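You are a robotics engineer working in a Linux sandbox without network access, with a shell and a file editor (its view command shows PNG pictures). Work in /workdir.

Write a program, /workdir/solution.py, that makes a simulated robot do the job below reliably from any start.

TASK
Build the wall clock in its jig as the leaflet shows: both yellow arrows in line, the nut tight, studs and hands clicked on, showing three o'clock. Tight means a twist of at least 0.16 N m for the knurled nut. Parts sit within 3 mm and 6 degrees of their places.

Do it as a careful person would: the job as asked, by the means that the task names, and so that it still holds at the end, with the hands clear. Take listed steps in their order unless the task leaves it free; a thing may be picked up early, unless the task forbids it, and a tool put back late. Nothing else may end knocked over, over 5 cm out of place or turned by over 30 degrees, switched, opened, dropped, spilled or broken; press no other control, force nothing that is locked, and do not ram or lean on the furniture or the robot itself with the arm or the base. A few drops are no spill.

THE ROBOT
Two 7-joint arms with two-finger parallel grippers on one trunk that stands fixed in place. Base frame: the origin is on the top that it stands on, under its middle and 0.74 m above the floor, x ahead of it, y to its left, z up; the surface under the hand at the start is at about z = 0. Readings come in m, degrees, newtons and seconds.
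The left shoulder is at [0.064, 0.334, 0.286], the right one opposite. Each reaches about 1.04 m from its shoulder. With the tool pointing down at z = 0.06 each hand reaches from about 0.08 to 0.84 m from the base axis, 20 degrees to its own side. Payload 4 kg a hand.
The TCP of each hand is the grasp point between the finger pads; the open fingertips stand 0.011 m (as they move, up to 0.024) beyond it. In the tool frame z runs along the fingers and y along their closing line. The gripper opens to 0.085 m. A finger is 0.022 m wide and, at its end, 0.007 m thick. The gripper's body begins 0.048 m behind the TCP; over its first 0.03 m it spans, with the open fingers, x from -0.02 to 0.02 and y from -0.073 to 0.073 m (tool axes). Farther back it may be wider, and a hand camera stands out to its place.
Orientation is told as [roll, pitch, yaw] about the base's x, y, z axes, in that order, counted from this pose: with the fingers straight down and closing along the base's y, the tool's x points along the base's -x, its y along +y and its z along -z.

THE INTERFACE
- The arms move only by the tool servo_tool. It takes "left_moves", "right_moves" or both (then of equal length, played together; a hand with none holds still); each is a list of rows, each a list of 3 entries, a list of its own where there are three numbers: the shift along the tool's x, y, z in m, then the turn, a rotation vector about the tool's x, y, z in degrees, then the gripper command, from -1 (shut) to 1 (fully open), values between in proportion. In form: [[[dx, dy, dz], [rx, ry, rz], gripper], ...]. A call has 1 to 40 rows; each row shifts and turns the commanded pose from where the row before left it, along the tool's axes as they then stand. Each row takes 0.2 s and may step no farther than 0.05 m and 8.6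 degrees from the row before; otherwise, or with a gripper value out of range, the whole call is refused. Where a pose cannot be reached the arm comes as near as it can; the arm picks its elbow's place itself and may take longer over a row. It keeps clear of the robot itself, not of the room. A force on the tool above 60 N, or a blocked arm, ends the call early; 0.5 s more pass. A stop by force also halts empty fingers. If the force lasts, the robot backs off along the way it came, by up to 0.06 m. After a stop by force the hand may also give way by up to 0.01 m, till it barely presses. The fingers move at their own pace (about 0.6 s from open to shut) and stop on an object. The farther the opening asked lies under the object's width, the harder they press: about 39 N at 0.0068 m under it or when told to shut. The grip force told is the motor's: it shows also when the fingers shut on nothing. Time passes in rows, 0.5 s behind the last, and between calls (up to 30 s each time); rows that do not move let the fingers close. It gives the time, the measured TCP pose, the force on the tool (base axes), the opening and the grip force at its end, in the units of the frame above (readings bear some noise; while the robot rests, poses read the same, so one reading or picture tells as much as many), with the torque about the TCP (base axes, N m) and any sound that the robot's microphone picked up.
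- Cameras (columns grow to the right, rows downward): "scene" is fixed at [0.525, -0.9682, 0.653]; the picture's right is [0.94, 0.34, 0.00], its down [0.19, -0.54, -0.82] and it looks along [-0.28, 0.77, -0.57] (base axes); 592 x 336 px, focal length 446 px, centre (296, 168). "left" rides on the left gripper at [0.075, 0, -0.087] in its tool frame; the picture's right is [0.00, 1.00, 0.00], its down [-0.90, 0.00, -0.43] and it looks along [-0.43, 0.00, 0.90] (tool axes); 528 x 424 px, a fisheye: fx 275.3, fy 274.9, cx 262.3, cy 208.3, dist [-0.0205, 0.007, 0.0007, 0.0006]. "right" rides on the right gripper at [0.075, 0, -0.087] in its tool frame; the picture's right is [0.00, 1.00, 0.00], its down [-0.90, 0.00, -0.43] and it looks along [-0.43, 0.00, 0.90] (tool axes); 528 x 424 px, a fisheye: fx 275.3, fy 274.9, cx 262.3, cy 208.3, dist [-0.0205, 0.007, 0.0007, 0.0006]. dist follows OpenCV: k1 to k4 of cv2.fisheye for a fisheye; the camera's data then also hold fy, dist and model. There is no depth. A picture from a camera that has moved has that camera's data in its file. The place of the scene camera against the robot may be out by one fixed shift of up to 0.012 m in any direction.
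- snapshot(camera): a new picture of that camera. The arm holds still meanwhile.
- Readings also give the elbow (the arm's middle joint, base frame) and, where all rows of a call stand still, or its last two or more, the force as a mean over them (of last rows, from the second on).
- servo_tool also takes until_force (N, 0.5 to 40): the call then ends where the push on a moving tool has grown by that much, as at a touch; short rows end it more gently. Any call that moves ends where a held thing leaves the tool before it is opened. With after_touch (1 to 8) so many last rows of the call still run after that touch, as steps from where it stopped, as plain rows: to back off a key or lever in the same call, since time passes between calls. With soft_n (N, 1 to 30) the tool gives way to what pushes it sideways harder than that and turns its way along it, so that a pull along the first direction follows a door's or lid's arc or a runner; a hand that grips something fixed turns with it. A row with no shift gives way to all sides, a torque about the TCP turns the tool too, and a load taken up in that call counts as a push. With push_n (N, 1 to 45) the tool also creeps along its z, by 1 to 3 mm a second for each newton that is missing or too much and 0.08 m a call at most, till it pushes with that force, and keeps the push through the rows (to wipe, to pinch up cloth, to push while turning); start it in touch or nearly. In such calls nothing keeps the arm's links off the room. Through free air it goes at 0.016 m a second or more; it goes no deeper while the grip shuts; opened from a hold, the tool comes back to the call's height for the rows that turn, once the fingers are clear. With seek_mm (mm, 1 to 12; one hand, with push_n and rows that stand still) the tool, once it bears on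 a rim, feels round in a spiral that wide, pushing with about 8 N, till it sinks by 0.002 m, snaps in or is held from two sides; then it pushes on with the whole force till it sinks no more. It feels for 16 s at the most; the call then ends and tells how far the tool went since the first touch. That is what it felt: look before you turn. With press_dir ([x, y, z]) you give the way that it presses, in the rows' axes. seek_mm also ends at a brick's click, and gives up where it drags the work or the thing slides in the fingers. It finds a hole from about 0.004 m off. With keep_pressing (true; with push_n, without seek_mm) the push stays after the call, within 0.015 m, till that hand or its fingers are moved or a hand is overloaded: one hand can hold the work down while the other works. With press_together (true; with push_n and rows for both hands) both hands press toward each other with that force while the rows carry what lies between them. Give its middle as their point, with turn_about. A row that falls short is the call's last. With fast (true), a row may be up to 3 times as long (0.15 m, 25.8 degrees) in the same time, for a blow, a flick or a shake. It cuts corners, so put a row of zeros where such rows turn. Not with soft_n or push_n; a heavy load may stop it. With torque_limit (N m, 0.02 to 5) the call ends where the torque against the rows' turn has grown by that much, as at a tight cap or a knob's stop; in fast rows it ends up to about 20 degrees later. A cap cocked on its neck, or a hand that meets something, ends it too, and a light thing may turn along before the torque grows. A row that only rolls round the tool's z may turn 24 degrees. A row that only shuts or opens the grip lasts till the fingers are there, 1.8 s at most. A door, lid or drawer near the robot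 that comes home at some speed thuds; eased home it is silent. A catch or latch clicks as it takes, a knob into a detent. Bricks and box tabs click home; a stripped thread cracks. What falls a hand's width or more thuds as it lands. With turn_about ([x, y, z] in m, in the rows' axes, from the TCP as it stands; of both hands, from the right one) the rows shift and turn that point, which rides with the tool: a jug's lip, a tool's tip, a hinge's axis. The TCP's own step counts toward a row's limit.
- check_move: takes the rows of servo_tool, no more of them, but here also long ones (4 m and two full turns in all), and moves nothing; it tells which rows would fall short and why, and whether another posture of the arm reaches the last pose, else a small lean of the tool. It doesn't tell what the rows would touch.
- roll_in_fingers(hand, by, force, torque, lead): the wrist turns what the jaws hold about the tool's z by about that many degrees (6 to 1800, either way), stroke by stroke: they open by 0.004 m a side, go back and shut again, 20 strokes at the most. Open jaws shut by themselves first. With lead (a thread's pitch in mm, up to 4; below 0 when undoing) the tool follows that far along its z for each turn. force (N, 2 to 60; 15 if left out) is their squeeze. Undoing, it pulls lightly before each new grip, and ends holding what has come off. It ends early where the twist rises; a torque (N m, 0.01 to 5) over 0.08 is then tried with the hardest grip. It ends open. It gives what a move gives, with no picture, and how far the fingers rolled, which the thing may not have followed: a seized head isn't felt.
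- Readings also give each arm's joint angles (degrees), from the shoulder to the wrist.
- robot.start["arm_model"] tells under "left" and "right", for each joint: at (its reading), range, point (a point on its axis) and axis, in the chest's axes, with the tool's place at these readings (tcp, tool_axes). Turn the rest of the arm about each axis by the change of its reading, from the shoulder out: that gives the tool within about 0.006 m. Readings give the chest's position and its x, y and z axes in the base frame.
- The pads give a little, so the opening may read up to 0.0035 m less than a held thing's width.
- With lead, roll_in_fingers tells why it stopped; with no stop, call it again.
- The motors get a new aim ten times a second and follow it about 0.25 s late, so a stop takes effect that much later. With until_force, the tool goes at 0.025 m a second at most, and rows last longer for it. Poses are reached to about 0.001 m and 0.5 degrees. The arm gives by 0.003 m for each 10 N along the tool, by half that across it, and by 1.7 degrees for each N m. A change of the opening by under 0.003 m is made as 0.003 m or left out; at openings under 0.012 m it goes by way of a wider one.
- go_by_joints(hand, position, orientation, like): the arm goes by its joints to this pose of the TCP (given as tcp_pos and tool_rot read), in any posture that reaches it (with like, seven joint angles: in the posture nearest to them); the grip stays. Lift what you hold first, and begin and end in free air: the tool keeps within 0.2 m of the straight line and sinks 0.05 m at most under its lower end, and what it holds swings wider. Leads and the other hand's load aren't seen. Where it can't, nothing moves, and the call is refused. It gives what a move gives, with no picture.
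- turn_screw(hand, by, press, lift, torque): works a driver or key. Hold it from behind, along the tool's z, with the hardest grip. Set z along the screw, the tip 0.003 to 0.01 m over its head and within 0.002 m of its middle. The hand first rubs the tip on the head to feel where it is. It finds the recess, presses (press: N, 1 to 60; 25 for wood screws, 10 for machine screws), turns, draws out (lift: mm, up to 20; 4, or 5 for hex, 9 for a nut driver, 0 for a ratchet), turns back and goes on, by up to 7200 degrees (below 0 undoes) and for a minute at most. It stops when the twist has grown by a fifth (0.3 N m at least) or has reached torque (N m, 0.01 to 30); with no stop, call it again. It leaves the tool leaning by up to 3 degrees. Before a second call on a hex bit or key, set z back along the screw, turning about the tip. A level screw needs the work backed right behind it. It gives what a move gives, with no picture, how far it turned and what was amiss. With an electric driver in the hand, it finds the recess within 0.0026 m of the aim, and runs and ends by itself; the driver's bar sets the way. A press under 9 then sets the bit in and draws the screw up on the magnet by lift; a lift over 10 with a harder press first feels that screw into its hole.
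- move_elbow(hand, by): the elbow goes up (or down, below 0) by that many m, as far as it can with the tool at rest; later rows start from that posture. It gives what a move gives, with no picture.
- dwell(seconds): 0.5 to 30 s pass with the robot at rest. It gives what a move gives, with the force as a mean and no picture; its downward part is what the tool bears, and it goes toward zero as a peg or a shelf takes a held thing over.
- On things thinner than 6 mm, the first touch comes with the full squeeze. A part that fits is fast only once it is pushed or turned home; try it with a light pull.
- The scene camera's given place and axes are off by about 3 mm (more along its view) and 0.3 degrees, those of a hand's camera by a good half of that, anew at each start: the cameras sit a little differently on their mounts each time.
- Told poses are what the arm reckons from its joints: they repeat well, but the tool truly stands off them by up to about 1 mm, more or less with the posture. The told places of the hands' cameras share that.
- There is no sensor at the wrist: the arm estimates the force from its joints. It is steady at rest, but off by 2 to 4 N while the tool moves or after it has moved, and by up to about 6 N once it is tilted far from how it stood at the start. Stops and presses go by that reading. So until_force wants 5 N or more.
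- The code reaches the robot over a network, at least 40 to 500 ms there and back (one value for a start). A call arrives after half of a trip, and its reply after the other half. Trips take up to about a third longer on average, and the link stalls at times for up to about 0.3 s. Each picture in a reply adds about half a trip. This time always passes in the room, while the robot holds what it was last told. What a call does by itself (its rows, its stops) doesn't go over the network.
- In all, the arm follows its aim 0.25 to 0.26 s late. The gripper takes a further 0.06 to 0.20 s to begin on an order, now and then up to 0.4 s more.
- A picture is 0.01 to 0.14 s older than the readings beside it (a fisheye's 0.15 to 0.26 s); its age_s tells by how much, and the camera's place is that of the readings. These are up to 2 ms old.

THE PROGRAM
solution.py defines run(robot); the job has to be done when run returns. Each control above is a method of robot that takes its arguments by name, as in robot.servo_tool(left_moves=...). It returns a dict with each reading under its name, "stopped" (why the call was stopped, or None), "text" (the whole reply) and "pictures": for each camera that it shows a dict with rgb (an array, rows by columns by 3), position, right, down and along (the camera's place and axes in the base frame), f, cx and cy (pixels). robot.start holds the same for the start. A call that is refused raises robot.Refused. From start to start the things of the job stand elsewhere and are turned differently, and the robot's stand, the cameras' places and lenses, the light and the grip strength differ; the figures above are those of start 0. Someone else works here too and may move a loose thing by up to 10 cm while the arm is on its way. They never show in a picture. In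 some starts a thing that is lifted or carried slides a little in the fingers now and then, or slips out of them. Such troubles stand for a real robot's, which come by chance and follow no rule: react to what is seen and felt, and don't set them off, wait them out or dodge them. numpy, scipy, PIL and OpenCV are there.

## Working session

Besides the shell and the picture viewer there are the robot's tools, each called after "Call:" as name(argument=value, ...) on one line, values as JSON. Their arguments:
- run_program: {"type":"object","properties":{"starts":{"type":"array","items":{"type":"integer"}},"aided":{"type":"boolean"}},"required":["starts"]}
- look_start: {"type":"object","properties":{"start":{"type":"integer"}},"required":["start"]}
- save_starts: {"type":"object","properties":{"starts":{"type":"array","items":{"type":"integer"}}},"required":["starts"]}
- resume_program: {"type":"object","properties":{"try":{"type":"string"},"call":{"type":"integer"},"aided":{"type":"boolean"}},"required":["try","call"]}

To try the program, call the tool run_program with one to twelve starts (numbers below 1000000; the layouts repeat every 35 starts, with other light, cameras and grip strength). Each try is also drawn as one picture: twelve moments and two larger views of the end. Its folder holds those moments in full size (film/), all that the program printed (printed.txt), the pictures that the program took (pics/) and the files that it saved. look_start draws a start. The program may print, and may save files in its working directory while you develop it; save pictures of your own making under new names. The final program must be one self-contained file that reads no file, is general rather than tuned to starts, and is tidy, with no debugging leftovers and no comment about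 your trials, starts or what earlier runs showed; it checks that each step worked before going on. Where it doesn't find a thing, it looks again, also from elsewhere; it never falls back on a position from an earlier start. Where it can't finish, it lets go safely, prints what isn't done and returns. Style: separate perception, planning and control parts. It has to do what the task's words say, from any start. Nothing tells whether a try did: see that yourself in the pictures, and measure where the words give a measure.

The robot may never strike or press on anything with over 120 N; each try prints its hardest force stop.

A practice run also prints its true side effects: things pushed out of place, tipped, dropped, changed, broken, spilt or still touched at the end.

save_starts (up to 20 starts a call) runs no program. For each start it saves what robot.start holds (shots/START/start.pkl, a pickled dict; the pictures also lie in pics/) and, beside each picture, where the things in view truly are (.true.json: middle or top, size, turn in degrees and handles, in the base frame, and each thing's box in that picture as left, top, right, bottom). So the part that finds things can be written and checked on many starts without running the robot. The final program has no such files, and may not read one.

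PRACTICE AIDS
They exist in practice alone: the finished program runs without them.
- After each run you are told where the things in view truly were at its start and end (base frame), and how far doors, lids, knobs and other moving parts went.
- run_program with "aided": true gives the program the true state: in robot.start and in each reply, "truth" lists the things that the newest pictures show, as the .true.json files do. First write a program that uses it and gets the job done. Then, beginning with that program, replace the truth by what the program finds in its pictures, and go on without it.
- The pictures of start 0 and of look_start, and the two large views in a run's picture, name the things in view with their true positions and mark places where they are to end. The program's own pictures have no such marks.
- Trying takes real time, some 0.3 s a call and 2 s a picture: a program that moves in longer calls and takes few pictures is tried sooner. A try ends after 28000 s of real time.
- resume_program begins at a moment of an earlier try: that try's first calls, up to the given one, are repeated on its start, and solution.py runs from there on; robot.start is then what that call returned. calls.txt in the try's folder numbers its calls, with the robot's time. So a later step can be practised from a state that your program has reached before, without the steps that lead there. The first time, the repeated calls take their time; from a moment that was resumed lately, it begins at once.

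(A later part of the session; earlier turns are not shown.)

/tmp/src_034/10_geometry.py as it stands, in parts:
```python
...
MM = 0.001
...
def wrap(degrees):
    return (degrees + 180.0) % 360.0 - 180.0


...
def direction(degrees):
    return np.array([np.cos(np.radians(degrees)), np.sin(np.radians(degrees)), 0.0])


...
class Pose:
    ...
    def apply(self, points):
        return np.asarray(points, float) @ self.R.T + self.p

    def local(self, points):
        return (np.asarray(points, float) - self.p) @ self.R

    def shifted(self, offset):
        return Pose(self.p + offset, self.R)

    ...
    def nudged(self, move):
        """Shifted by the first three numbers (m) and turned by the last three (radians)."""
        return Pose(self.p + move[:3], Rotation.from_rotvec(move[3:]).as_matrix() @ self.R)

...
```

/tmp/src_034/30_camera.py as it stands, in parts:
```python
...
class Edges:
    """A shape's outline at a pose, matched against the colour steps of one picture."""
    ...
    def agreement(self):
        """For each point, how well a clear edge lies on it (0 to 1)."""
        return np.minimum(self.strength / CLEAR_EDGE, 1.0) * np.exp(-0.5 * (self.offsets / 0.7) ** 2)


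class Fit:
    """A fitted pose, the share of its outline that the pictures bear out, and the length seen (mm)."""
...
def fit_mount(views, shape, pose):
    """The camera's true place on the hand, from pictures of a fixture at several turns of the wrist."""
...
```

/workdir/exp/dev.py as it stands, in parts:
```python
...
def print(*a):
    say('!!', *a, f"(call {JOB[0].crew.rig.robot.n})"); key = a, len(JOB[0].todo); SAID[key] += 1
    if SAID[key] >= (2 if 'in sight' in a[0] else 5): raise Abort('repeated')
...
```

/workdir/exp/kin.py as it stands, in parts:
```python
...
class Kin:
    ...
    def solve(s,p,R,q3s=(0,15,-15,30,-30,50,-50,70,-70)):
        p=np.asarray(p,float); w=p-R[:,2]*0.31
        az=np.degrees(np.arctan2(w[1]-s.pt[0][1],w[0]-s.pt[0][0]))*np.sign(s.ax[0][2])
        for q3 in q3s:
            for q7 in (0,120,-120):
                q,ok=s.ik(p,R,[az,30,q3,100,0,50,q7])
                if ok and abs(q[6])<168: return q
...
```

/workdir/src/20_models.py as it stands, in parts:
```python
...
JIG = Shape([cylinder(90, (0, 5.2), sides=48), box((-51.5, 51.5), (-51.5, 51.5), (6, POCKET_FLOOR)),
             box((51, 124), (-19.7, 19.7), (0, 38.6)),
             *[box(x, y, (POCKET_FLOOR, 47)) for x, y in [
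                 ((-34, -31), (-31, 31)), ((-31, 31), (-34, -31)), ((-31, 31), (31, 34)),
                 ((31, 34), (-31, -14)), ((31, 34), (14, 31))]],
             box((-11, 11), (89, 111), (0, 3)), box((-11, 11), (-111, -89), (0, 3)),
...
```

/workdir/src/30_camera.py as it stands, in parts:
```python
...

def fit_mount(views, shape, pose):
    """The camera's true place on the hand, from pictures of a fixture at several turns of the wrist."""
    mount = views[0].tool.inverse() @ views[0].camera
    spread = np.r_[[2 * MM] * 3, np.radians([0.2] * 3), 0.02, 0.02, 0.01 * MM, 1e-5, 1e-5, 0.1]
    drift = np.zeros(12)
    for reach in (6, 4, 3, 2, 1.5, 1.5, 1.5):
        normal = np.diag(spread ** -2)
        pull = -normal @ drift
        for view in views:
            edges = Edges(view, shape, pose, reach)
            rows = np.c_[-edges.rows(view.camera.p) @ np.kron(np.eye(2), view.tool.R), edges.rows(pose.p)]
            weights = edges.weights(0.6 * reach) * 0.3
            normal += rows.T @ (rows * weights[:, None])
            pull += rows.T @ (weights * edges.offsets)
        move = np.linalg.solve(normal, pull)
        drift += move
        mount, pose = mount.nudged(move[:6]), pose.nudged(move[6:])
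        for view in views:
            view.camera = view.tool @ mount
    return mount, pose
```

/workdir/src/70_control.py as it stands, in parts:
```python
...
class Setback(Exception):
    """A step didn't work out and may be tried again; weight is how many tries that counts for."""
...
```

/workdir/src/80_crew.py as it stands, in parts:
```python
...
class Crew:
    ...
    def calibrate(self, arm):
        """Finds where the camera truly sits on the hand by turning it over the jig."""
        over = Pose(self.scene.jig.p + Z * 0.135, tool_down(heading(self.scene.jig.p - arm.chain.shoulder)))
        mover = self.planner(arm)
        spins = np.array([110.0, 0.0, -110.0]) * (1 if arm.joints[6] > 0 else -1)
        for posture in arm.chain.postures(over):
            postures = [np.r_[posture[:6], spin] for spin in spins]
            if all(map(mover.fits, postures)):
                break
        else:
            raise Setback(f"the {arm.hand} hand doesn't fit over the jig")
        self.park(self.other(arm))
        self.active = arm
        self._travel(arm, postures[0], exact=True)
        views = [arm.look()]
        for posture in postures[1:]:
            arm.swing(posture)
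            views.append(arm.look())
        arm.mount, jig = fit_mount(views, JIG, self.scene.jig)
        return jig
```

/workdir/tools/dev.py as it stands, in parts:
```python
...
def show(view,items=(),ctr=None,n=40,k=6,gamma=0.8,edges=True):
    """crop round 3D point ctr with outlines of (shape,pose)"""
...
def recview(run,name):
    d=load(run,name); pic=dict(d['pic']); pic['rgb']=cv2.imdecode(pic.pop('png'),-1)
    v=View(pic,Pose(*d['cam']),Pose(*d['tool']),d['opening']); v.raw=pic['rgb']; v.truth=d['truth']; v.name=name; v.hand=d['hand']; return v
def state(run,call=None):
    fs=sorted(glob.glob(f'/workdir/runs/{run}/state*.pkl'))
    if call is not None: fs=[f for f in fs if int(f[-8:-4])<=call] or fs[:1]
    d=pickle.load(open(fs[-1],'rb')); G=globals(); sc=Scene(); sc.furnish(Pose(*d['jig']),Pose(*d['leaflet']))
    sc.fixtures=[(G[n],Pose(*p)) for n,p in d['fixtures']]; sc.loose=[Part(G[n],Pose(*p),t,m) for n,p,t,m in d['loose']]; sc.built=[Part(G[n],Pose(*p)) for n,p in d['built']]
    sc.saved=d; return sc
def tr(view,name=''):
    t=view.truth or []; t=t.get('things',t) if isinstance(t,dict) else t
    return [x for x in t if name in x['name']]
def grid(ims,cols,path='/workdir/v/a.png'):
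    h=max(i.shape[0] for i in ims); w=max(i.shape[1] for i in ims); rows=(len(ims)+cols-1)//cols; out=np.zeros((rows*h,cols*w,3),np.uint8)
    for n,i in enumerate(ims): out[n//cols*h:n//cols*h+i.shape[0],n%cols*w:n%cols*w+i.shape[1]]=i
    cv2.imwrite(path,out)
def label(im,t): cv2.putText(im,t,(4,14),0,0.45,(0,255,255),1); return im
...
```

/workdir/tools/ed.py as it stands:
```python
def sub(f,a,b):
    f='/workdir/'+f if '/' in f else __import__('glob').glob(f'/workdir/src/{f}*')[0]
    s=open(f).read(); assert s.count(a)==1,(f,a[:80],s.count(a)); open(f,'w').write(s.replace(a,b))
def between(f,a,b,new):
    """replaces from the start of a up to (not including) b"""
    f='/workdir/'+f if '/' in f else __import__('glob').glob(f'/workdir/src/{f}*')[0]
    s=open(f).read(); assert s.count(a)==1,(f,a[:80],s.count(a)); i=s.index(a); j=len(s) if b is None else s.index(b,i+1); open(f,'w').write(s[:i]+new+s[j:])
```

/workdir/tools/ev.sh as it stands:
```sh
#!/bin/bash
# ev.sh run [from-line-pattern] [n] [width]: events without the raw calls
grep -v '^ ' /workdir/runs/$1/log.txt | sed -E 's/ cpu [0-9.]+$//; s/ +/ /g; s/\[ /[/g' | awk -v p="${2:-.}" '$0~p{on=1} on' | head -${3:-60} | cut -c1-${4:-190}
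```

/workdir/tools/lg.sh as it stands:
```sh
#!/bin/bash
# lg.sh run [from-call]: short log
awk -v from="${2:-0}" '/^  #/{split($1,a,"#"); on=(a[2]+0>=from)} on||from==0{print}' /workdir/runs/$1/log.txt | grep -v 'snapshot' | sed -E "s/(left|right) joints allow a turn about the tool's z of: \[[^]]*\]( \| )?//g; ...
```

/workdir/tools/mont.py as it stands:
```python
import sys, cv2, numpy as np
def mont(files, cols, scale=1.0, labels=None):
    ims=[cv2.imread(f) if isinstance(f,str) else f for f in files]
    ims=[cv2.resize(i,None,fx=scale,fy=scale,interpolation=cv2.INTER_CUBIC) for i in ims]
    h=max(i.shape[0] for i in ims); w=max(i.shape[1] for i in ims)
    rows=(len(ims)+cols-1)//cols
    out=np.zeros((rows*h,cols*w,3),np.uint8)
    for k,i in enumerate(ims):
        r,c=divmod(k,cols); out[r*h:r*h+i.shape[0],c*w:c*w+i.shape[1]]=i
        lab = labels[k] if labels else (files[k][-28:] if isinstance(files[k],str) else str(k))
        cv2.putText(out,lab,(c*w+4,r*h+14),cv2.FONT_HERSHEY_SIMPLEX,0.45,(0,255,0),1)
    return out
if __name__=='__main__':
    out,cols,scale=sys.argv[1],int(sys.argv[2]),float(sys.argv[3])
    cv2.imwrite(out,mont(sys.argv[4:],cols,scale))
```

```bash
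cd /workdir && cat > /tmp/e.py <<'EOF'
exec(open('/workdir/tools/ed.py').read())
between('30','def fit_mount(views, shape, pose):',None,'''def fit_mount(views, mount, shape, pose):
    """The camera's true place on the hand and a fixture's fit, from pictures of it at several turns of the wrist."""
    spread = np.r_[[2 * MM] * 3, np.radians([0.2] * 3), 0.02, 0.02, 0.01 * MM, 1e-5, 1e-5, 0.1]
    drift = np.zeros(12)

    def sightings(reach):
        for view in views:
            view.camera = view.tool @ mount
            yield view, Edges(view, shape, pose, reach)

    for reach in np.repeat([16, 12, 9, 6, 4, 3, 2, 1.5], 2):
        normal = np.diag(spread ** -2)
        pull = -normal @ drift
        for view, edges in sightings(reach):
            rows = np.c_[-edges.rows(view.camera.p) @ np.kron(np.eye(2), view.tool.R), edges.rows(pose.p)]
            weights = edges.weights(0.6 * reach) * 0.3
            normal += rows.T @ (rows * weights[:, None])
            pull += rows.T @ (weights * edges.offsets)
        move = np.linalg.solve(normal, pull)
        drift += move
        mount, pose = mount.nudged(move[:6]), pose.nudged(move[6:])
    return mount, Fit(pose, float(np.concatenate([edges.agreement() for _, edges in sightings(1.5)]).mean()))
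''')
sub('80','''        arm.mount, jig = fit_mount(views, JIG, self.scene.jig)
        return jig
''','''        fits = [fit_mount(views, arm.mount, JIG, self.scene.jig.shifted(direction(angle) * 4 * MM)) for angle in (0, 120, 240)]
        mount, jig = max(fits, key=lambda fit: fit[1].score)
        if jig.score < 0.45:
            raise Setback(f"the jig doesn't show clearly to the {arm.hand} camera")
        arm.mount = mount
        return jig.pose
''')
EOF
python3 /tmp/e.py; tools/ev.sh 035_start194 '== movement' 36 190; tools/lg.sh 035_start194 318 170 | grep -v -E 'dwell|^>' | head -16
```

```text
== movement t=587 call 282
> move movement@[-164.1 178.8 -1.1] tilt 0 yaw 169.4 tr 0.54 -> movement left cost 2.7 slant 0 spare 6.0 w 55.6
> confirm v0288 True movement@[-163.7 178.2 -1.2] tilt 0 yaw 169.5 tr 0.54
> load v0295 movement score 0.45 shift [-0.1 -0. -0.3] turn [0.1 0.3 0.1]
> load v0312 movement score 0.44 shift [0.1 -0. -0.1] turn [-0. 0.1 0. ]
> load v0329 movement score 0.44 shift [0.1 0. -0.1] turn [-0. -0.1 0.1]
!! Setback: the movement doesn't go onto its seat. (call 344)
== movement t=709 call 351
> stock ['v0354', 'v0357'] at [-127.7 113.2 8. ]: ['move 1.00'] movement@[-136.3 113.8 -1.1] tilt 0 yaw 85.4 tr 0.54
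> move movement@[-136.3 113.8 -1.1] tilt 0 yaw 85.4 tr 0.54 -> movement left cost 1.1 slant 0 spare 6.0 w 55.6
> confirm v0361 True movement@[-137.1 113.9 -1.2] tilt 0 yaw 85.0 tr 0.54
> load v0368 movement score 0.58 shift [-0.2 0. -0.1] turn [-0.2 0.5 -0.3]
> onseat ['v0374'] movement score 0.54 off [-0.7 -1.7 0.9] yaw 0.1
== rubber washer t=742 call 374
> move rubber washer@[-99.7 -144.9 17.9] tilt 0 yaw 170.4 tr 0.83 -> rubber washer left cost 0.7 slant 0 spare 6.0 w 26.0
> confirm v0378 True rubber washer@[-99.9 -145.6 17.9] tilt 0 yaw 78.4 tr 0.83
> load v0385 rubber washer score 0.64 shift [-1.5 -0.2 0. ] turn [7.2 2.3 0.2]
> refit v0385 True movement@[0.1 0.1 40. ] tilt 0 yaw 0.1 tr 1.00
> stock ['v0392', 'v0395'] at [75. 32. 12.]: [] white stud@[100.6 74.3 6. ] tilt 90 yaw -54.5 tr 0.50
> stock ['v0398', 'v0401'] at [20. 62. 12.]: [] 
> stock ['v0404', 'v0407'] at [-35. 62. 12.]: [] 
> stock ['v0410', 'v0413'] at [-62. -0. 12.]: [] 
> stock ['v0416', 'v0419'] at [-35. -62. 12.]: [] 
> stock ['v0422', 'v0425'] at [20. -62. 12.]: [] 
> stock ['v0428', 'v0431'] at [75. -32. 12.]: [] 
== clear t=827 call 431
== disc t=827 call 431
> refit v0434 True movement@[-1.5 0.5 40. ] tilt 0 yaw 0.1 tr 1.00
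> disc seen [59.8 215.3 50.2] yaw 25.2 tilt 0.6 guess [60. 215.6 49.9]
> disc seen [60.2 214.3 51.7] yaw 24.8 tilt 0.5 guess [59.8 215.3 50.2]
> disc seen [59.9 213.9 104.3] yaw 24.8 tilt 0.3 guess [60. 213.9 104.7]
> disc seen [-2.3 1.7 104.8] yaw -0.6 tilt 0.6 guess [-2.2 2.1 105.3]
> disc seen [-0.4 0.2 74. ] yaw -0.2 tilt 0.4 guess [-0.2 0.6 73.5]
!! Setback: the disc isn't where it should be. (call 461)
== disc t=878 call 462
> search disc missing 1 spared 0
 #318 {'until_force': 6.0} t=657.7 l n=7 p=[ 323.8 -129.2 74.2] r=[-0.1, -0.4, -135.0] F=[-0.9, -1.7, 1.3] w=0.056 g=31.3 STOP5
 #319 {} t=659.0 l n=3 p=[ 324.8 -129.2 76.2] r=[0.0, -0.5, -135.0] F=[-0.8, -2.0, 0.3] w=0.056 g=31.7 
 #320 {'until_force': 6.0} t=660.7 l n=6 p=[ 324.9 -129.2 74.6] r=[-0.1, -0.4, -135.0] F=[-0.8, -1.6, 1.6] w=0.056 g=31.4 STOP4
 #321 {} t=662.1 l n=3 p=[ 323.9 -127.4 76.1] r=[0.3, -0.8, -135.0] F=[-1.2, -2.2, 0.0] w=0.056 g=31.3 
 #322 {'until_force': 6.0} t=663.8 l n=7 p=[ 324.2 -127.9 74.8] r=[0.2, -0.8, -135.0] F=[-0.6, -1.9, 0.8] w=0.056 g=31.9 STOP5
 #323 {} t=665.3 l n=3 p=[ 325.5 -126.5 76.5] r=[0.0, -0.5, -135.0] F=[-0.6, -2.1, -0.4] w=0.056 g=31.6 
 #324 {'until_force': 6.0} t=666.9 l n=7 p=[ 325.7 -126.7 74.5] r=[-0.1, -0.4, -135.0] F=[-0.5, -1.4, 1.1] w=0.056 g=32.4 STOP4
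 #325 {} t=668.2 l n=3 p=[ 323.2 -129.7 76. ] r=[0.0, -0.4, -135.1] F=[-0.6, -1.7, -0.7] w=0.056 g=31.7 
 #326 {'until_force': 6.0} t=669.9 l n=6 p=[ 323.4 -129.6 74.5] r=[-0.1, -0.4, -135.0] F=[-0.8, -1.1, 0.8] w=0.056 g=31.1 STOP5
 #327 {} t=670.9 l n=1 p=[ 324.5 -128.1 103. ] r=[0.2, -0.8, -135.0] F=[-0.6, -1.0, 0.1] w=0.056 g=31.6 
 #330 {} t=674.0 l n=3 p=[ 323.8 -128.1 80.9] r=[0.3, -0.5, -135.0] F=[-1.2, -0.4, 0.6] w=0.056 g=32.0 
 #331 {'until_force': 6.0} t=676.1 l n=9 p=[ 324.3 -128.7 74.6] r=[0.0, -0.3, -135.0] F=[-1.0, -0.5, 1.7] w=0.056 g=31.2 STOP6
 #332 {} t=677.5 l n=3 p=[ 325.2 -127.5 76.1] r=[0.1, -0.4, -135.0] F=[-1.2, -0.8, 0.3] w=0.056 g=31.7 
 #333 {'until_force': 6.0} t=679.2 l n=7 p=[ 325.4 -128.2 74.4] r=[-0.2, -0.3, -135.0] F=[-0.9, -0.8, 1.1] w=0.056 g=32.5 STOP5
 #334 {} t=680.6 l n=3 p=[ 324.2 -129.2 76.3] r=[0.2, -0.7, -135.0] F=[-0.8, -0.6, -0.2] w=0.056 g=31.3 
 #335 {'until_force': 6.0} t=682.3 l n=7 p=[ 323.9 -129.4 74.6] r=[0.1, -0.6, -135.0] F=[-1.0, -1.1, 0.8] w=0.056 g=31.8 STOP5
```

```bash
cd /workdir && tools/lg.sh 035_start194 385 150 | grep -v -E 'dwell|^>' | head -6; tools/lg.sh 035_start194 452 250 | grep -v -E 'dwell' | head -12;  cat > /tmp/t2.py <<'EOF'
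exec(open('/workdir/tools/dev.py').read())
r='035_start194'; sc=state(r,400); J=sc.jig; ims=[]
for n in ('v0288','v0295','v0368','v0385','v0434','v0455','v0461'):
    try: v=recview(r,n)
    except Exception as e: print(n,'none'); continue
    print(n,[(x['name'][:8],np.round(J.local(np.array(x['centre']))*1000,1).tolist(),x['tilt'],round(wrap(x['yaw']-J.yaw))) for x in tr(v) if any(k in x['name'] for k in('move','rubber','disc'))],'tool',np.round(J.local(v.tool.p)*1000,1),round(v.tool.yaw-J.yaw))
    if n!='v0288': ims.append(label(show(v,[],J.apply([0,0,.07]),90,2),n))
grid(ims,3)
EOF
python3 /tmp/t2.py
```

```text
 #386 {} t=764.9 l n=3 p=[ 326.8 -131. 114.6] r=[7.0, -2.4, 104.5] F=[-1.1, -0.4, 0.4] w=0.0255 g=7.2 
 #387 {'until_force': 6.0} t=768.8 l n=16 p=[ 326.5 -131.6 90.8] r=[7.0, -2.4, 104.5] F=[-0.6, -0.5, 0.8] w=0.0255 g=8.3 STOP16
 #388 {} t=770.7 l n=1 p=[ 326.6 -130.4 90.9] r=[7.0, -2.4, 104.5] F=[-0.9, -0.9, 0.6] w=0.0375 g=0.1 
 #389 {} t=772.1 l n=3 p=[ 328.8 -131. 136.6] r=[7.0, -2.3, 104.6] F=[0.3, -0.9, 0.3] w=0.0375 g=0.0 
 #390 {} t=774.3 l n=6 p=[287.6 -35.1 100.5] r=[0.2, 0.0, 104.9] F=[-0.7, -2.9, 1.1] w=0.0375 g=0.1 
 #393 {} t=777.6 l n=4 p=[404. -5.2 100.4] r=[0.5, -0.1, 104.9] F=[-1.8, -2.1, 1.1] w=0.0375 g=0.2 
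> disc seen [ -2.3 1.7 104.8] yaw -0.6 tilt 0.6 guess [ -2.2 2.1 105.3] cpu 0.1
 #453 {} t=866.4 l n=6 p=[ 231.7 -153.4 95.5] r=[0.5, -1.7, -164.7] F=[-6.7, -5.5, 0.4] w=0.0599 g=1.1 r n=6 p=[ 414.8 -102.7 94.1] r=[0.8, -0.3, -164.5] F=[7.5, 3.8, 0.7] w=0.0599 g=1.0 
> disc seen [-0.4 0.2 74. ] yaw -0.2 tilt 0.4 guess [-0.2 0.6 73.5] cpu 0.1
 #456 {'until_force': 6.0} t=869.9 l n=14 p=[ 231.3 -154.1 91.5] r=[0.8, -1.7, -164.4] F=[-1.3, -0.6, 0.7] w=0.0599 g=0.4 r n=14 p=[ 414.7 -103.3 89.9] r=[0.6, -0.3, -164.6] F=[0.3, -0.1, 0.9] w=0.0599 g=0.0 STOP5
 #457 {} t=871.9 l n=6 p=[ 218.8 -157.6 90.4] r=[0.7, -1.7, -164.5] F=[1.1, -0.6, 1.3] w=0.0596 g=0.0 r n=6 p=[427.8 -99.3 90. ] r=[0.7, -0.4, -164.5] F=[-1.4, -0.8, 0.8] w=0.0599 g=0.1 
 #458 {} t=873.3 l n=3 p=[ 218.6 -157.2 150.9] r=[0.7, -1.7, -164.5] F=[-0.3, -1.0, 0.1] w=0.0596 g=0.1 r n=3 p=[ 427.3 -100.1 149.6] r=[0.7, -0.3, -164.5] F=[-0.1, 1.2, -1.8] w=0.0599 g=0.1 
 #459 {} t=874.2 l n=1 p=[ 199.3 -162.6 150.4] r=[0.7, -1.6, -164.5] F=[-0.5, -2.2, 1.4] w=0.0596 g=0.1 r n=1 p=[447. -94.4 149.9] r=[0.7, -0.4, -164.6] F=[-0.1, 0.7, 0.5] w=0.0599 g=0.2 
!! Setback: the disc isn't where it should be. (call 461)
 #462 {'until_force': 15.0} t=877.9 r n=4 p=[447.4 -94.1 179.7] r=[0.7, -0.3, -164.5] F=[-0.4, 0.8, -1.5] w=0.0599 g=0.0 
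== disc t=878 call 462
 REFUSED go_by_joints it found no way there; nothing moved {'position': [0.123, 0.154, 0.626], 'orientation': [28.999, -0.192, -159.575], 'like': [69.9, -25.0, 0.0, 68.0, 0.0, 108.0, -90.4]}
 #463 go_by_joints {} t=881.2 l n=0 p=[193.1 -78.5 445.7] r=[14.7, 0.6, -162.0] F=[-0.2, -1.4, 1.1] w=0.0596 g=0.1 
v0288 [('clock mo', [-165.8, 169.3, 26.1], 0, 169), ('rubber w', [-99.4, -145.3, 19.0], 0, -90), ('poured d', [59.7, 215.6, 57.1], 0, -65)] tool [-163.8  178.6   71.9] -190
v0295 [('clock mo', [0.7, 9.0, 102.0], 0, 0), ('rubber w', [-99.4, -145.3, 19.0], 0, -90), ('poured d', [59.7, 215.6, 57.1], 0, -65)] tool [  0.7   0.3 103.9] 0
v0368 [('clock mo', [9.2, -0.8, 102.0], 0, -90), ('rubber w', [-99.4, -145.3, 19.0], 0, -90), ('poured d', [59.7, 215.6, 57.1], 0, -65)] tool [ -0.1  -1.1 103.6] -90
v0385 [('clock mo', [8.5, -0.1, 66.0], 0, -90), ('rubber w', [-0.7, -2.3, 113.0], 7, -81), ('poured d', [59.7, 215.6, 57.1], 0, -65)] tool [ -0.8  -2.1 130.9] -120
v0434 [('clock mo', [8.5, -0.1, 66.0], 0, -90), ('rubber w', [-0.7, -0.9, 73.0], 39, -75), ('poured d', [59.7, 215.6, 57.1], 0, -65)] tool [-33.3  -9.1 151.9] 15
v0455 [('clock mo', [8.5, -0.1, 66.0], 0, -90), ('rubber w', [-1.4, -1.6, 75.0], 16, -82), ('poured d', [-0.7, 0.6, 81.0], 0, -90)] tool [-82.9  47.6  95.6] -30
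v0461 [('clock mo', [8.5, -0.1, 66.0], 0, -90), ('rubber w', [-0.7, -2.3, 76.0], 13, -81), ('poured d', [-0.7, 0.6, 78.0], 13, -90)] tool [-112.    64.   150.6] -29
```

View /workdir/v/a.png

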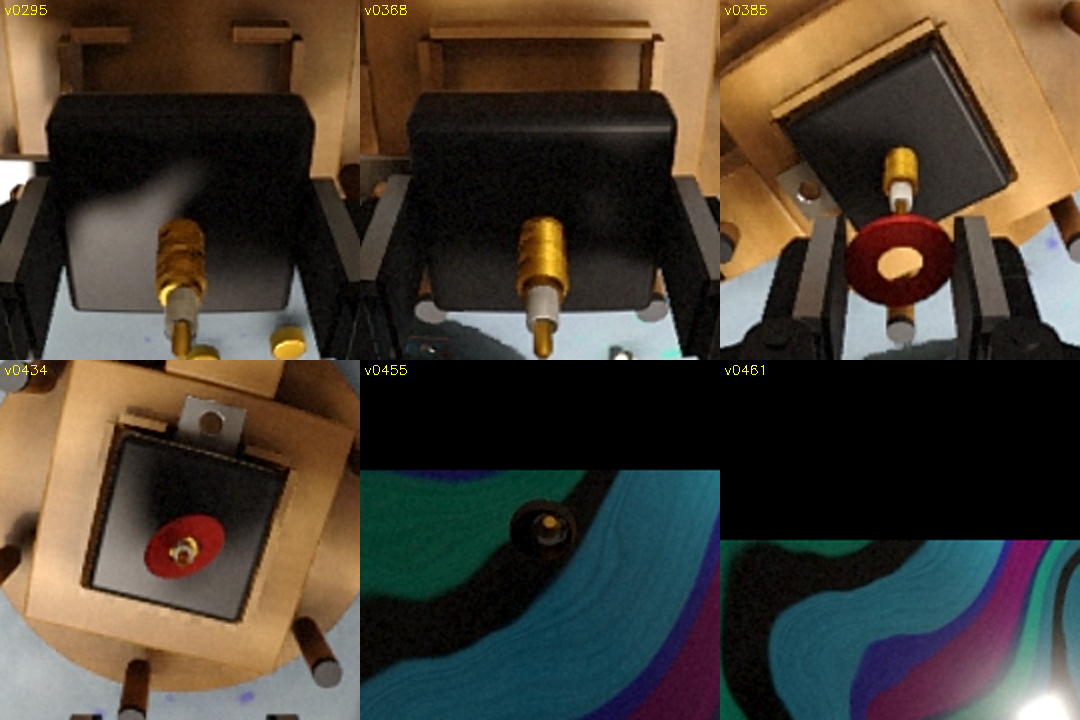

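```bash
cd /workdir && cat > /tmp/t3.py <<'EOF'
import sys,glob,re
for f in sorted(glob.glob('/workdir/runs/03[2-5]*/log.txt')):
    L=open(f).read().split('\n'); out=[]
    for i,l in enumerate(L):
        m=re.match(r'> load \S+ (rubber|steel|knurled)',l)
        if not m: continue
        s=m[1][:3]+':'
        for x in L[i+1:i+40]:
            if x.startswith(('==','> move','!!','> load','> onseat','> stock')): break
            r=re.search(r"#(\d+) servo_tool \{'until_force': 6.0\} .*? n=(\d+) p=\[(.*?)\]",x)
            if r: s+=f" {float(r[3].split()[2]):.1f}"+('*' if 'stopped' in x else '')
            if 'roll_in' in x or 'w=0.03' in x: break
        out.append(s)
    if out: print(f.split('/')[-2][9:],' | '.join(out))
EOF
python3 /tmp/t3.py
```

```text
105 rub: 81.4 | ste: 91.7 | knu: 97.1*
108 rub: 81.9 | ste: 93.3 | knu: 99.4*
109 rub: 92.7* | ste: 95.2* 94.5* 92.2 | knu: 98.0*
110 rub: 82.2 | ste: 95.9* 92.8 | knu: 98.8*
111 rub: 83.5 | ste: 92.8 | knu: 98.6*
112 rub: 82.4 | ste: 91.7 | knu: 100.1*
114 rub: 81.9 | ste: 92.9 | knu: 97.5*
115 rub: 82.4 | ste: 92.0 | knu: 97.6*
116 rub: 94.5* 89.0* | ste: 92.8* 91.8 | knu: 96.4*
141 rub: 80.8 | ste: 95.4* 94.5* 91.0 | knu: 97.3*
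142 rub: 81.9 | ste: 92.8 | knu: 96.8*
146 rub: 82.5 | ste: 92.0 | knu: 97.6*
148 rub: 82.9 | ste: 94.0* 93.4* 91.4 | knu: 99.5*
152 rub: 81.4 | ste: 90.9 | knu: 97.6*
157 rub: 81.9 | ste: 96.1* 94.2 | knu: 96.9*
158 rub: 82.3 | ste: 92.0 | knu: 103.4* 101.0*
160 rub: 81.3 | ste: 92.2 | knu: 97.3*
161 rub: 84.2 | ste: 91.2 | knu: 97.0*
163 rub: 82.3 | ste: 91.2 | knu: 97.2*
166 rub: 82.2 | ste: 91.7 | knu: 91.4*
188 rub: 80.4 | ste: 92.0 | knu: 99.7*
189 rub: 85.9 | ste: 92.1 | knu: 98.0*
190 rub: 82.1 | ste: 91.0 | knu: 97.7*
191 rub: 81.2 | ste: 91.1 | knu: 99.3*
194 rub: 90.8*
197 rub: 82.5 | ste: 90.8 | knu: 97.8*
199 rub: 80.7
202 rub:
203 rub: 83.4 | ste: 90.9 | knu: 97.7*
204 rub: 81.1 | ste: 91.7 | knu: 96.9*
205 rub: 81.7 | ste: 91.1 | knu: 100.1*
```

```bash
cd /workdir && tools/ev.sh 035_start190 '== hour' 22 210; tools/lg.sh 035_start190 905 200 | grep -v -E 'dwell|^>' | head -22
```

```text
== hour hand t=1926 call 903
> move hour hand@[-45.1 -171.4 11.4] tilt 22 yaw -90.8 tr 0.71 -> hour hand left cost 1.6 slant 0 spare 6.0 w 14.0
> confirm v0909 True hour hand@[-45.3 -172.3 11.4] tilt 22 yaw -90.4 tr 0.71
> load v0917 hour hand score 0.37 shift [-0.4 0.3 -0. ] turn [0. -0.3 -5.2]
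> refit v0917 True disc@[-0.4 -0.9 52.1] tilt 0 yaw -2.3 tr 1.00
> refit v0927 True disc@[-0.4 -1.3 52.1] tilt 0 yaw -1.2 tr 1.00
> onseat ['v0927'] hour hand score 0.01 off [-0. 0.2 16.1] yaw -0.5
> onseat ['v0930', 'v0933'] hour hand score 0.01 off [0. -0.1 13.5] yaw -0.5
> onseat ['v0930'] hour hand score 0.00 off [-0.3 0.2 0.3] yaw 0.9
> onseat ['v0933'] hour hand score 0.03 off [0. 0.3 8.7] yaw -1.0
> onseat ['v0936', 'v0939'] hour hand score 0.07 off [-0.2 0.4 8.3] yaw -1.5
> onseat ['v0936'] hour hand score 0.03 off [0. 0.2 10. ] yaw -0.7
> onseat ['v0939'] hour hand score 0.03 off [-0.1 0.2 5.6] yaw -2.4
!! Setback: the hour hand doesn't show on its seat. (call 939)
== hour hand t=2012 call 939
> stock ['v0942', 'v0945'] at [1. -21. 82.3]: ['hour 1.00'] 
> search hour hand missing 1 spared 0
> stock ['v0954', 'v0957'] at [-3.4 -30. 72. ]: ['hour 0.36'] 
> stock ['v0960', 'v0963'] at [-27.3 -87.9 72. ]: ['hour 0.32'] 
> stock ['v0966', 'v0969'] at [26. 16.2 72. ]: ['hour 0.26'] 
> stock ['v0972', 'v0975'] at [48.5 -52.6 72. ]: ['hour 0.23'] 
> stock ['v0978', 'v0981'] at [-0.6 -94.5 72. ]: ['hour 0.22'] 
 #905 go_by_joints {} t=1932.1 r n=0 p=[ 246.2 -328.9 626.7] r=[-28.5, -5.3, 80.7] F=[-1.1, -1.9, 0.1] w=0.0236 g=0.1 
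 #906 go_by_joints {} t=1935.2 l n=0 p=[531.4 79.1 446.4] r=[-13.1, 21.5, 138.5] F=[-0.2, -0.6, -0.3] w=0.0267 g=0.1 
 #907 go_by_joints {} t=1938.0 l n=0 p=[ 393.8 -271.9 78.2] r=[-5.3, 21.8, 134.4] F=[0.5, 0.2, -2.2] w=0.0267 g=0.1 
 #910 {} t=1940.6 l n=1 p=[ 394.1 -271.7 78.3] r=[-5.3, 21.8, 134.4] F=[0.4, 0.1, -1.7] w=0.0267 g=0.0 
 #911 {'until_force': 8.0} t=1944.3 l n=15 p=[ 408.8 -281.2 38.2] r=[-5.3, 21.8, 134.4] F=[-0.7, 0.1, -2.4] w=0.0267 g=0.0 
 #912 {'until_force': 6.0} t=1946.1 l n=6 p=[ 409.2 -281.2 35.5] r=[-5.2, 21.8, 134.4] F=[-2.3, 0.4, 2.1] w=0.0267 g=0.1 
 #913 {} t=1947.6 l n=1 p=[ 408.6 -282.2 35.5] r=[-5.0, 22.0, 134.4] F=[-0.9, -1.7, 2.1] w=0.0155 g=35.8 
 #914 {} t=1948.7 l n=2 p=[ 409.1 -280.9 83.1] r=[-5.2, 21.7, 134.4] F=[0.2, -0.7, -2.8] w=0.0155 g=35.8 
 #915 {} t=1951.4 l n=10 p=[ 327.1 -132.8 130. ] r=[0.1, 0.1, 133.1] F=[-1.0, -0.1, -0.9] w=0.0155 g=36.1 
 #918 {} t=1954.7 l n=3 p=[ 327.4 -133.6 118. ] r=[0.2, 0.7, 127.8] F=[-1.1, 0.0, -0.7] w=0.0155 g=35.6 
 #919 {'until_force': 18.0} t=1957.5 l n=18 p=[ 329.9 -132.7 105. ] r=[0.4, 0.7, 127.9] F=[-0.8, -0.2, -0.7] w=0.0121 g=35.3 stopped in row 10 (left hand): the held thing left the tool; the commanded 
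 TEXT stopped in row 10 (left hand): the held thing left the tool; the commanded pose is now the measured one
 #920 {} t=1958.4 l n=1 p=[ 329.3 -132.9 107. ] r=[0.4, 0.7, 127.9] F=[-0.8, -2.1, -5.5] w=0.0121 g=36.1 
 #921 {'push_n': 18.0, 'seek_mm': 3, 'press_dir': [-0.012217000835247169, -0.006980739284135043, 0.9999010021845357]} t=1975.9 l n=2 p=[ 331.3 -131.1 103.3] r=[2.9, 0.3, 127.4] F=[-6.6, -0.3, 6.8] w=0
 TEXT the left tool went since the first touch: [0.0009, 0.0016, -0.0019]
 #922 {} t=1976.8 l n=1 p=[ 331.4 -131.1 103.3] r=[3.1, 0.3, 127.2] F=[-5.1, -1.9, 0.6] w=0.0115 g=35.7 
 #923 {'push_n': 18.0, 'seek_mm': 3, 'press_dir': [-0.005235963831419579, -0.054078071685787446, 0.9985229826325999]} t=1993.8 l n=2 p=[ 330.4 -132.2 102.9] r=[2.8, -0.1, 127.5] F=[-2.5, 4.6, 5.5] w=0
 TEXT the left tool went since the first touch: [-0.0009, -0.0011, -0.0003]
 #924 {} t=1995.5 l n=1 p=[ 330.7 -132. 103. ] r=[2.9, -0.1, 127.5] F=[0.0, -0.7, -1.9] w=0.0264 g=0.0 
 #925 {} t=1996.8 l n=3 p=[ 330.7 -131.9 143.3] r=[2.4, 0.0, 127.5] F=[-0.1, -1.2, -2.3] w=0.0264 g=0.1 
 #928 {} t=2000.5 l n=4 p=[342.4 -71.3 165.1] r=[0.1, 0.3, 127.2] F=[-1.1, -1.2, -1.7] w=0.0264 g=0.0 
 #931 {} t=2003.2 l n=3 p=[ 262.4 -132.7 164.7] r=[-0.2, 0.1, 127.2] F=[0.0, -0.2, -0.2] w=0.0264 g=0.0 
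```

```bash
cd /workdir && tools/ev.sh 035_start205 '== minute' 30 170 | tail -18; tools/ev.sh 035_start197 '== minute' 30 170 | grep -E '> hand|load'; grep -h '^> hand' runs/03[45]*/log.txt | awk '{print $4,$7}' | sort | awk '{a[$1]=a[$1]" "$2} END{for(k in a) print k,a[k]}'
```

```text
> refit v0894 True disc@[0.4 -0.2 52. ] tilt 0 yaw 0.5 tr 1.00
> refit v0901 True disc@[-0. -0.3 52. ] tilt 0 yaw 0.2 tr 1.00
> hand v0901 minute hand score 0.18 yaw 1.6
!! Setback: the minute hand doesn't show on the shaft. (call 901)
> refit v0904 True disc@[0.1 -0.4 52. ] tilt 0 yaw 0.3 tr 1.00
> hand v0904 minute hand score 0.05 yaw 1.1
!! Setback: the minute hand doesn't show on the shaft. (call 904)
> refit v0906 True disc@[0.1 -0.4 52. ] tilt 0 yaw 0.2 tr 1.00
> hand v0906 minute hand score 0.06 yaw 1.1
!! Setback: the minute hand doesn't show on the shaft. (call 906)
> refit v0908 True disc@[0.2 -0.4 52. ] tilt 0 yaw 0.3 tr 1.00
> hand v0908 minute hand score 0.06 yaw 1.0
!! Setback: the minute hand doesn't show on the shaft. (call 908)
> refit v0911 True disc@[0.5 -0.3 52. ] tilt 0 yaw 0.2 tr 1.00
> hand v0911 minute hand score 0.18 yaw 1.0
!! Setback: the minute hand doesn't show on the shaft. (call 911)
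!! ABORT repeated
!! END 1934.0 cpu 306.397623629 MB 192
> load v1021 minute hand score 0.60 shift [-0.2 0.2 -0.1] turn [-0.1 1.4 -5.6]
> hand v1028 minute hand score 0.19 yaw 0.2
> hand v1031 minute hand score 0.26 yaw 0.1
> hand v1034 minute hand score 0.33 yaw 0.1
hour  0.52 0.53 0.53 0.53 0.54 0.54 0.54 0.54 0.54 0.55 0.55 0.55 0.64 0.64 0.65 0.65 0.66 0.67 0.67 0.67 0.69 0.69 0.69 0.69 0.70 0.70 0.70 0.70 0.70 0.70 0.71 0.71 0.71 0.71 0.71 0.72 0.73 0.73 0.73 0.73 0.74 0.74 0.74 0.74 0.75 0.75 0.76
minute  0.05 0.06 0.06 0.18 0.18 0.19 0.26 0.29 0.33 0.39 0.40 0.47 0.48 0.51 0.51 0.52 0.53 0.67
```

```bash
cd /workdir && cat > /tmp/t2.py <<'EOF'
exec(open('/workdir/tools/dev.py').read())
ims=[]
for r,ns,key in (('035_start190',('v0909','v0917','v0927','v0942'),'hour h'),('035_start205',('v0901','v0904','v0911'),'minute'),('035_start197',('v1028',),'minute')):
    sc=state(r,int(ns[0][1:])); J=sc.jig
    for n in ns:
        v=recview(r,n); t=tr(v,key)
        print(r[-3:],n,[(np.round(J.local(np.array(x['centre']))*1000,1).tolist(),x['tilt'],round(wrap(x['yaw']-J.yaw))) for x in t],'tool',np.round(J.local(v.tool.p)*1000,1),round(v.tool.yaw-J.yaw))
        ims.append(label(show(v,[],np.array(t[0]['centre']) if t else J.apply([0,0,.08]),75,2),r[-3:]+n))
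grid(ims,4)
EOF
python3 /tmp/t2.py; grep -n -A75 '^class CloseLook' src/40_finding.py | cut -d- -f2- | cut -c1-150
```

```text
190 v0909 [([-45.4, -188.8, 21.2], 21, -90)] tool [ -51.5 -151.2   78.6] -91
190 v0917 [([1.5, -20.5, 112.1], 34, -85)] tool [ -0.5  -5.6 130.4] -92
190 v0927 [([2.9, -20.5, 75.1], 106, -107)] tool [  2.5  -7.5 143.3] -98
190 v0942 [([2.9, -20.5, 75.1], 106, -107)] tool [ 44.1  33.6 171. ] -68
205 v0901 [([29.1, 0.6, 88.0], 0, -89)] tool [ -9.2  23.2 172. ] -46
205 v0904 [([29.1, 0.6, 88.0], 0, -89)] tool [-13.4  19.5 171.9] -35
205 v0911 [([29.1, 0.6, 88.0], 0, -89)] tool [-16.3  14.3 172. ] -26
197 v1028 [([29.3, 0.1, 88.0], 0, -90)] tool [-18.5  12.2 172.3] -20
159:class CloseLook:
    """Pictures of one place from close by, in which parts are recognised and measured."""

    def __init__(self, views, supports):
        self.views, self.supports = views, supports
        self.field = functools.lru_cache(maxsize=None)(
            lambda view, finish, blur: edge_field(np.log(view.rgb + 0.05), finish, blur))
        self.hue = functools.lru_cache(maxsize=None)(
            lambda view, finish: finish.hue(np.log(view.rgb + 0.05)).astype(np.float32))

    @staticmethod
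    def _outline(view, kind, pose):
        """Points on a part's outline, their pixels, and the inward normals there."""
        points, tangents = kind.shape.outline(pose, view.camera.p)
        pixels = view.project(points)
        return points, pixels, unit(view.project(points + tangents * 1e-5) - pixels)[:, ::-1] * [1.0, -1.0]

    def judge(self, kind, pose, finish=None):
        """How well the pictures bear out a part at a pose (up to 1), and the length of its outline in sight."""
        finish = finish or kind.finish
        findings, total = [], 0
        for view in self.views:
            points, pixels, inward = self._outline(view, kind, pose)
            shown = view.shows(points + unit(view.camera.p - points) * 2 * MM, self.supports)
            total, pixels, inward = total + len(points), pixels[shown], inward[shown]
            if not shown.any():
                return Fit(pose, 0.0)
            inside, outside = pixels + 1.7 * inward, pixels - 2.2 * inward
            agreement = (view.sample(pixels, self.field(view, finish, 0.6)) * edge_template(inward, finish)).sum(1)
            contrast = colour_gap(*(np.log(view.sample(side) + 0.05) for side in (inside, outside)))
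            hue = view.sample(inside, self.hue(view, finish)) if finish.hue else np.ones(len(inside))
            findings.append(np.c_[agreement, ramp(contrast, 0.0, 0.3), hue, inward])
        findings = np.vstack(findings)
        facing = np.maximum(0.0, findings[:, 3:] @ COMPASS[:, :2].T) ** 2
        agreement, _, hue = findings[:, :3].mean(0)
        least_agreement, least_contrast = np.sort(findings[:, :2].T @ facing / (facing.sum(0) + 1.0))[:, :3].mean(1)
        score = ((agreement + least_agreement) / 2 * ramp(least_contrast, 0.3, 0.78) * ramp(hue, 0.2, 0.6)
                 * ramp(len(findings) / total, 0.3, 0.55))
        return Fit(pose, max(0.0, float(score)), len(findings) * kind.shape.spacing / len(self.views))

    def _candidates(self, kind, spot, eye, rotations):
        """Rough poses, the best first, for a part whose middle lies near the line of sight to a spot."""
        sight = shortest_turn(Z, eye - spot)
        across = np.arange(-1.0, 1.01, 0.125) * max(0.008, 0.3 * kind.radius)
        places = spot + np.stack(np.meshgrid(across, across, np.arange(-16, 17) * MM), -1).reshape(-1, 3) @ sight.T
        scores = np.zeros((len(rotations), len(places)), np.float32)
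        for view in self.views:
            field, centre = self.field(view, kind.finish, 1.0), view.project(spot)
            cells = np.round(np.clip(view.project(places), centre - 60, centre + 60)).astype(int)
            low, high = cells.min(0), cells.max(0)
            for row, rotation in zip(scores, rotations):
                _, pixels, inward = self._outline(view, kind, Pose(spot - rotation @ kind.middle, rotation))
                match = correlate(field, pixels - centre, edge_template(inward, kind.finish), low, high)
                row += match[tuple((cells - low).T[::-1])] * len(pixels) ** 0.4
        return [Pose(places[scores[i].argmax()] - rotations[i] @ kind.middle, rotations[i])
                for i in np.argsort(-scores.max(1))]

    def refine(self, kind, pose, finish=None):
        tip = 0.1 if kind.is_steady(pose.R) else 8.0
        return fit_outline(kind.shape, pose, self.views, (2, 2, 3), (tip, tip, 12), reaches=(3, 2.5, 2, 1.5, 1.5),
                           screens=self.supports, tint=(finish or kind.finish).tint).pose

    def glimpse(self, kind, pose, view):
        """How well one picture alone bears out a part near a rough pose."""
        single = copy.copy(self)
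        single.views = [view]
        return single.judge(kind, single.refine(kind, pose)).score

    def likelihood(self, kind, pose):
        """From 0 to 1; low for a part that would hover, sink into something, topple or stand on its head."""
        feet = pose.apply(kind.feet)
        for shape, place in self.supports:
            feet = feet[~shape.in_hole(place.local(feet))]
        if not len(feet):
            return 0.0
        gaps = np.min([feet[:, 2]] + [shape.distance(place.local(feet)) for shape, place in self.supports], 0)
```

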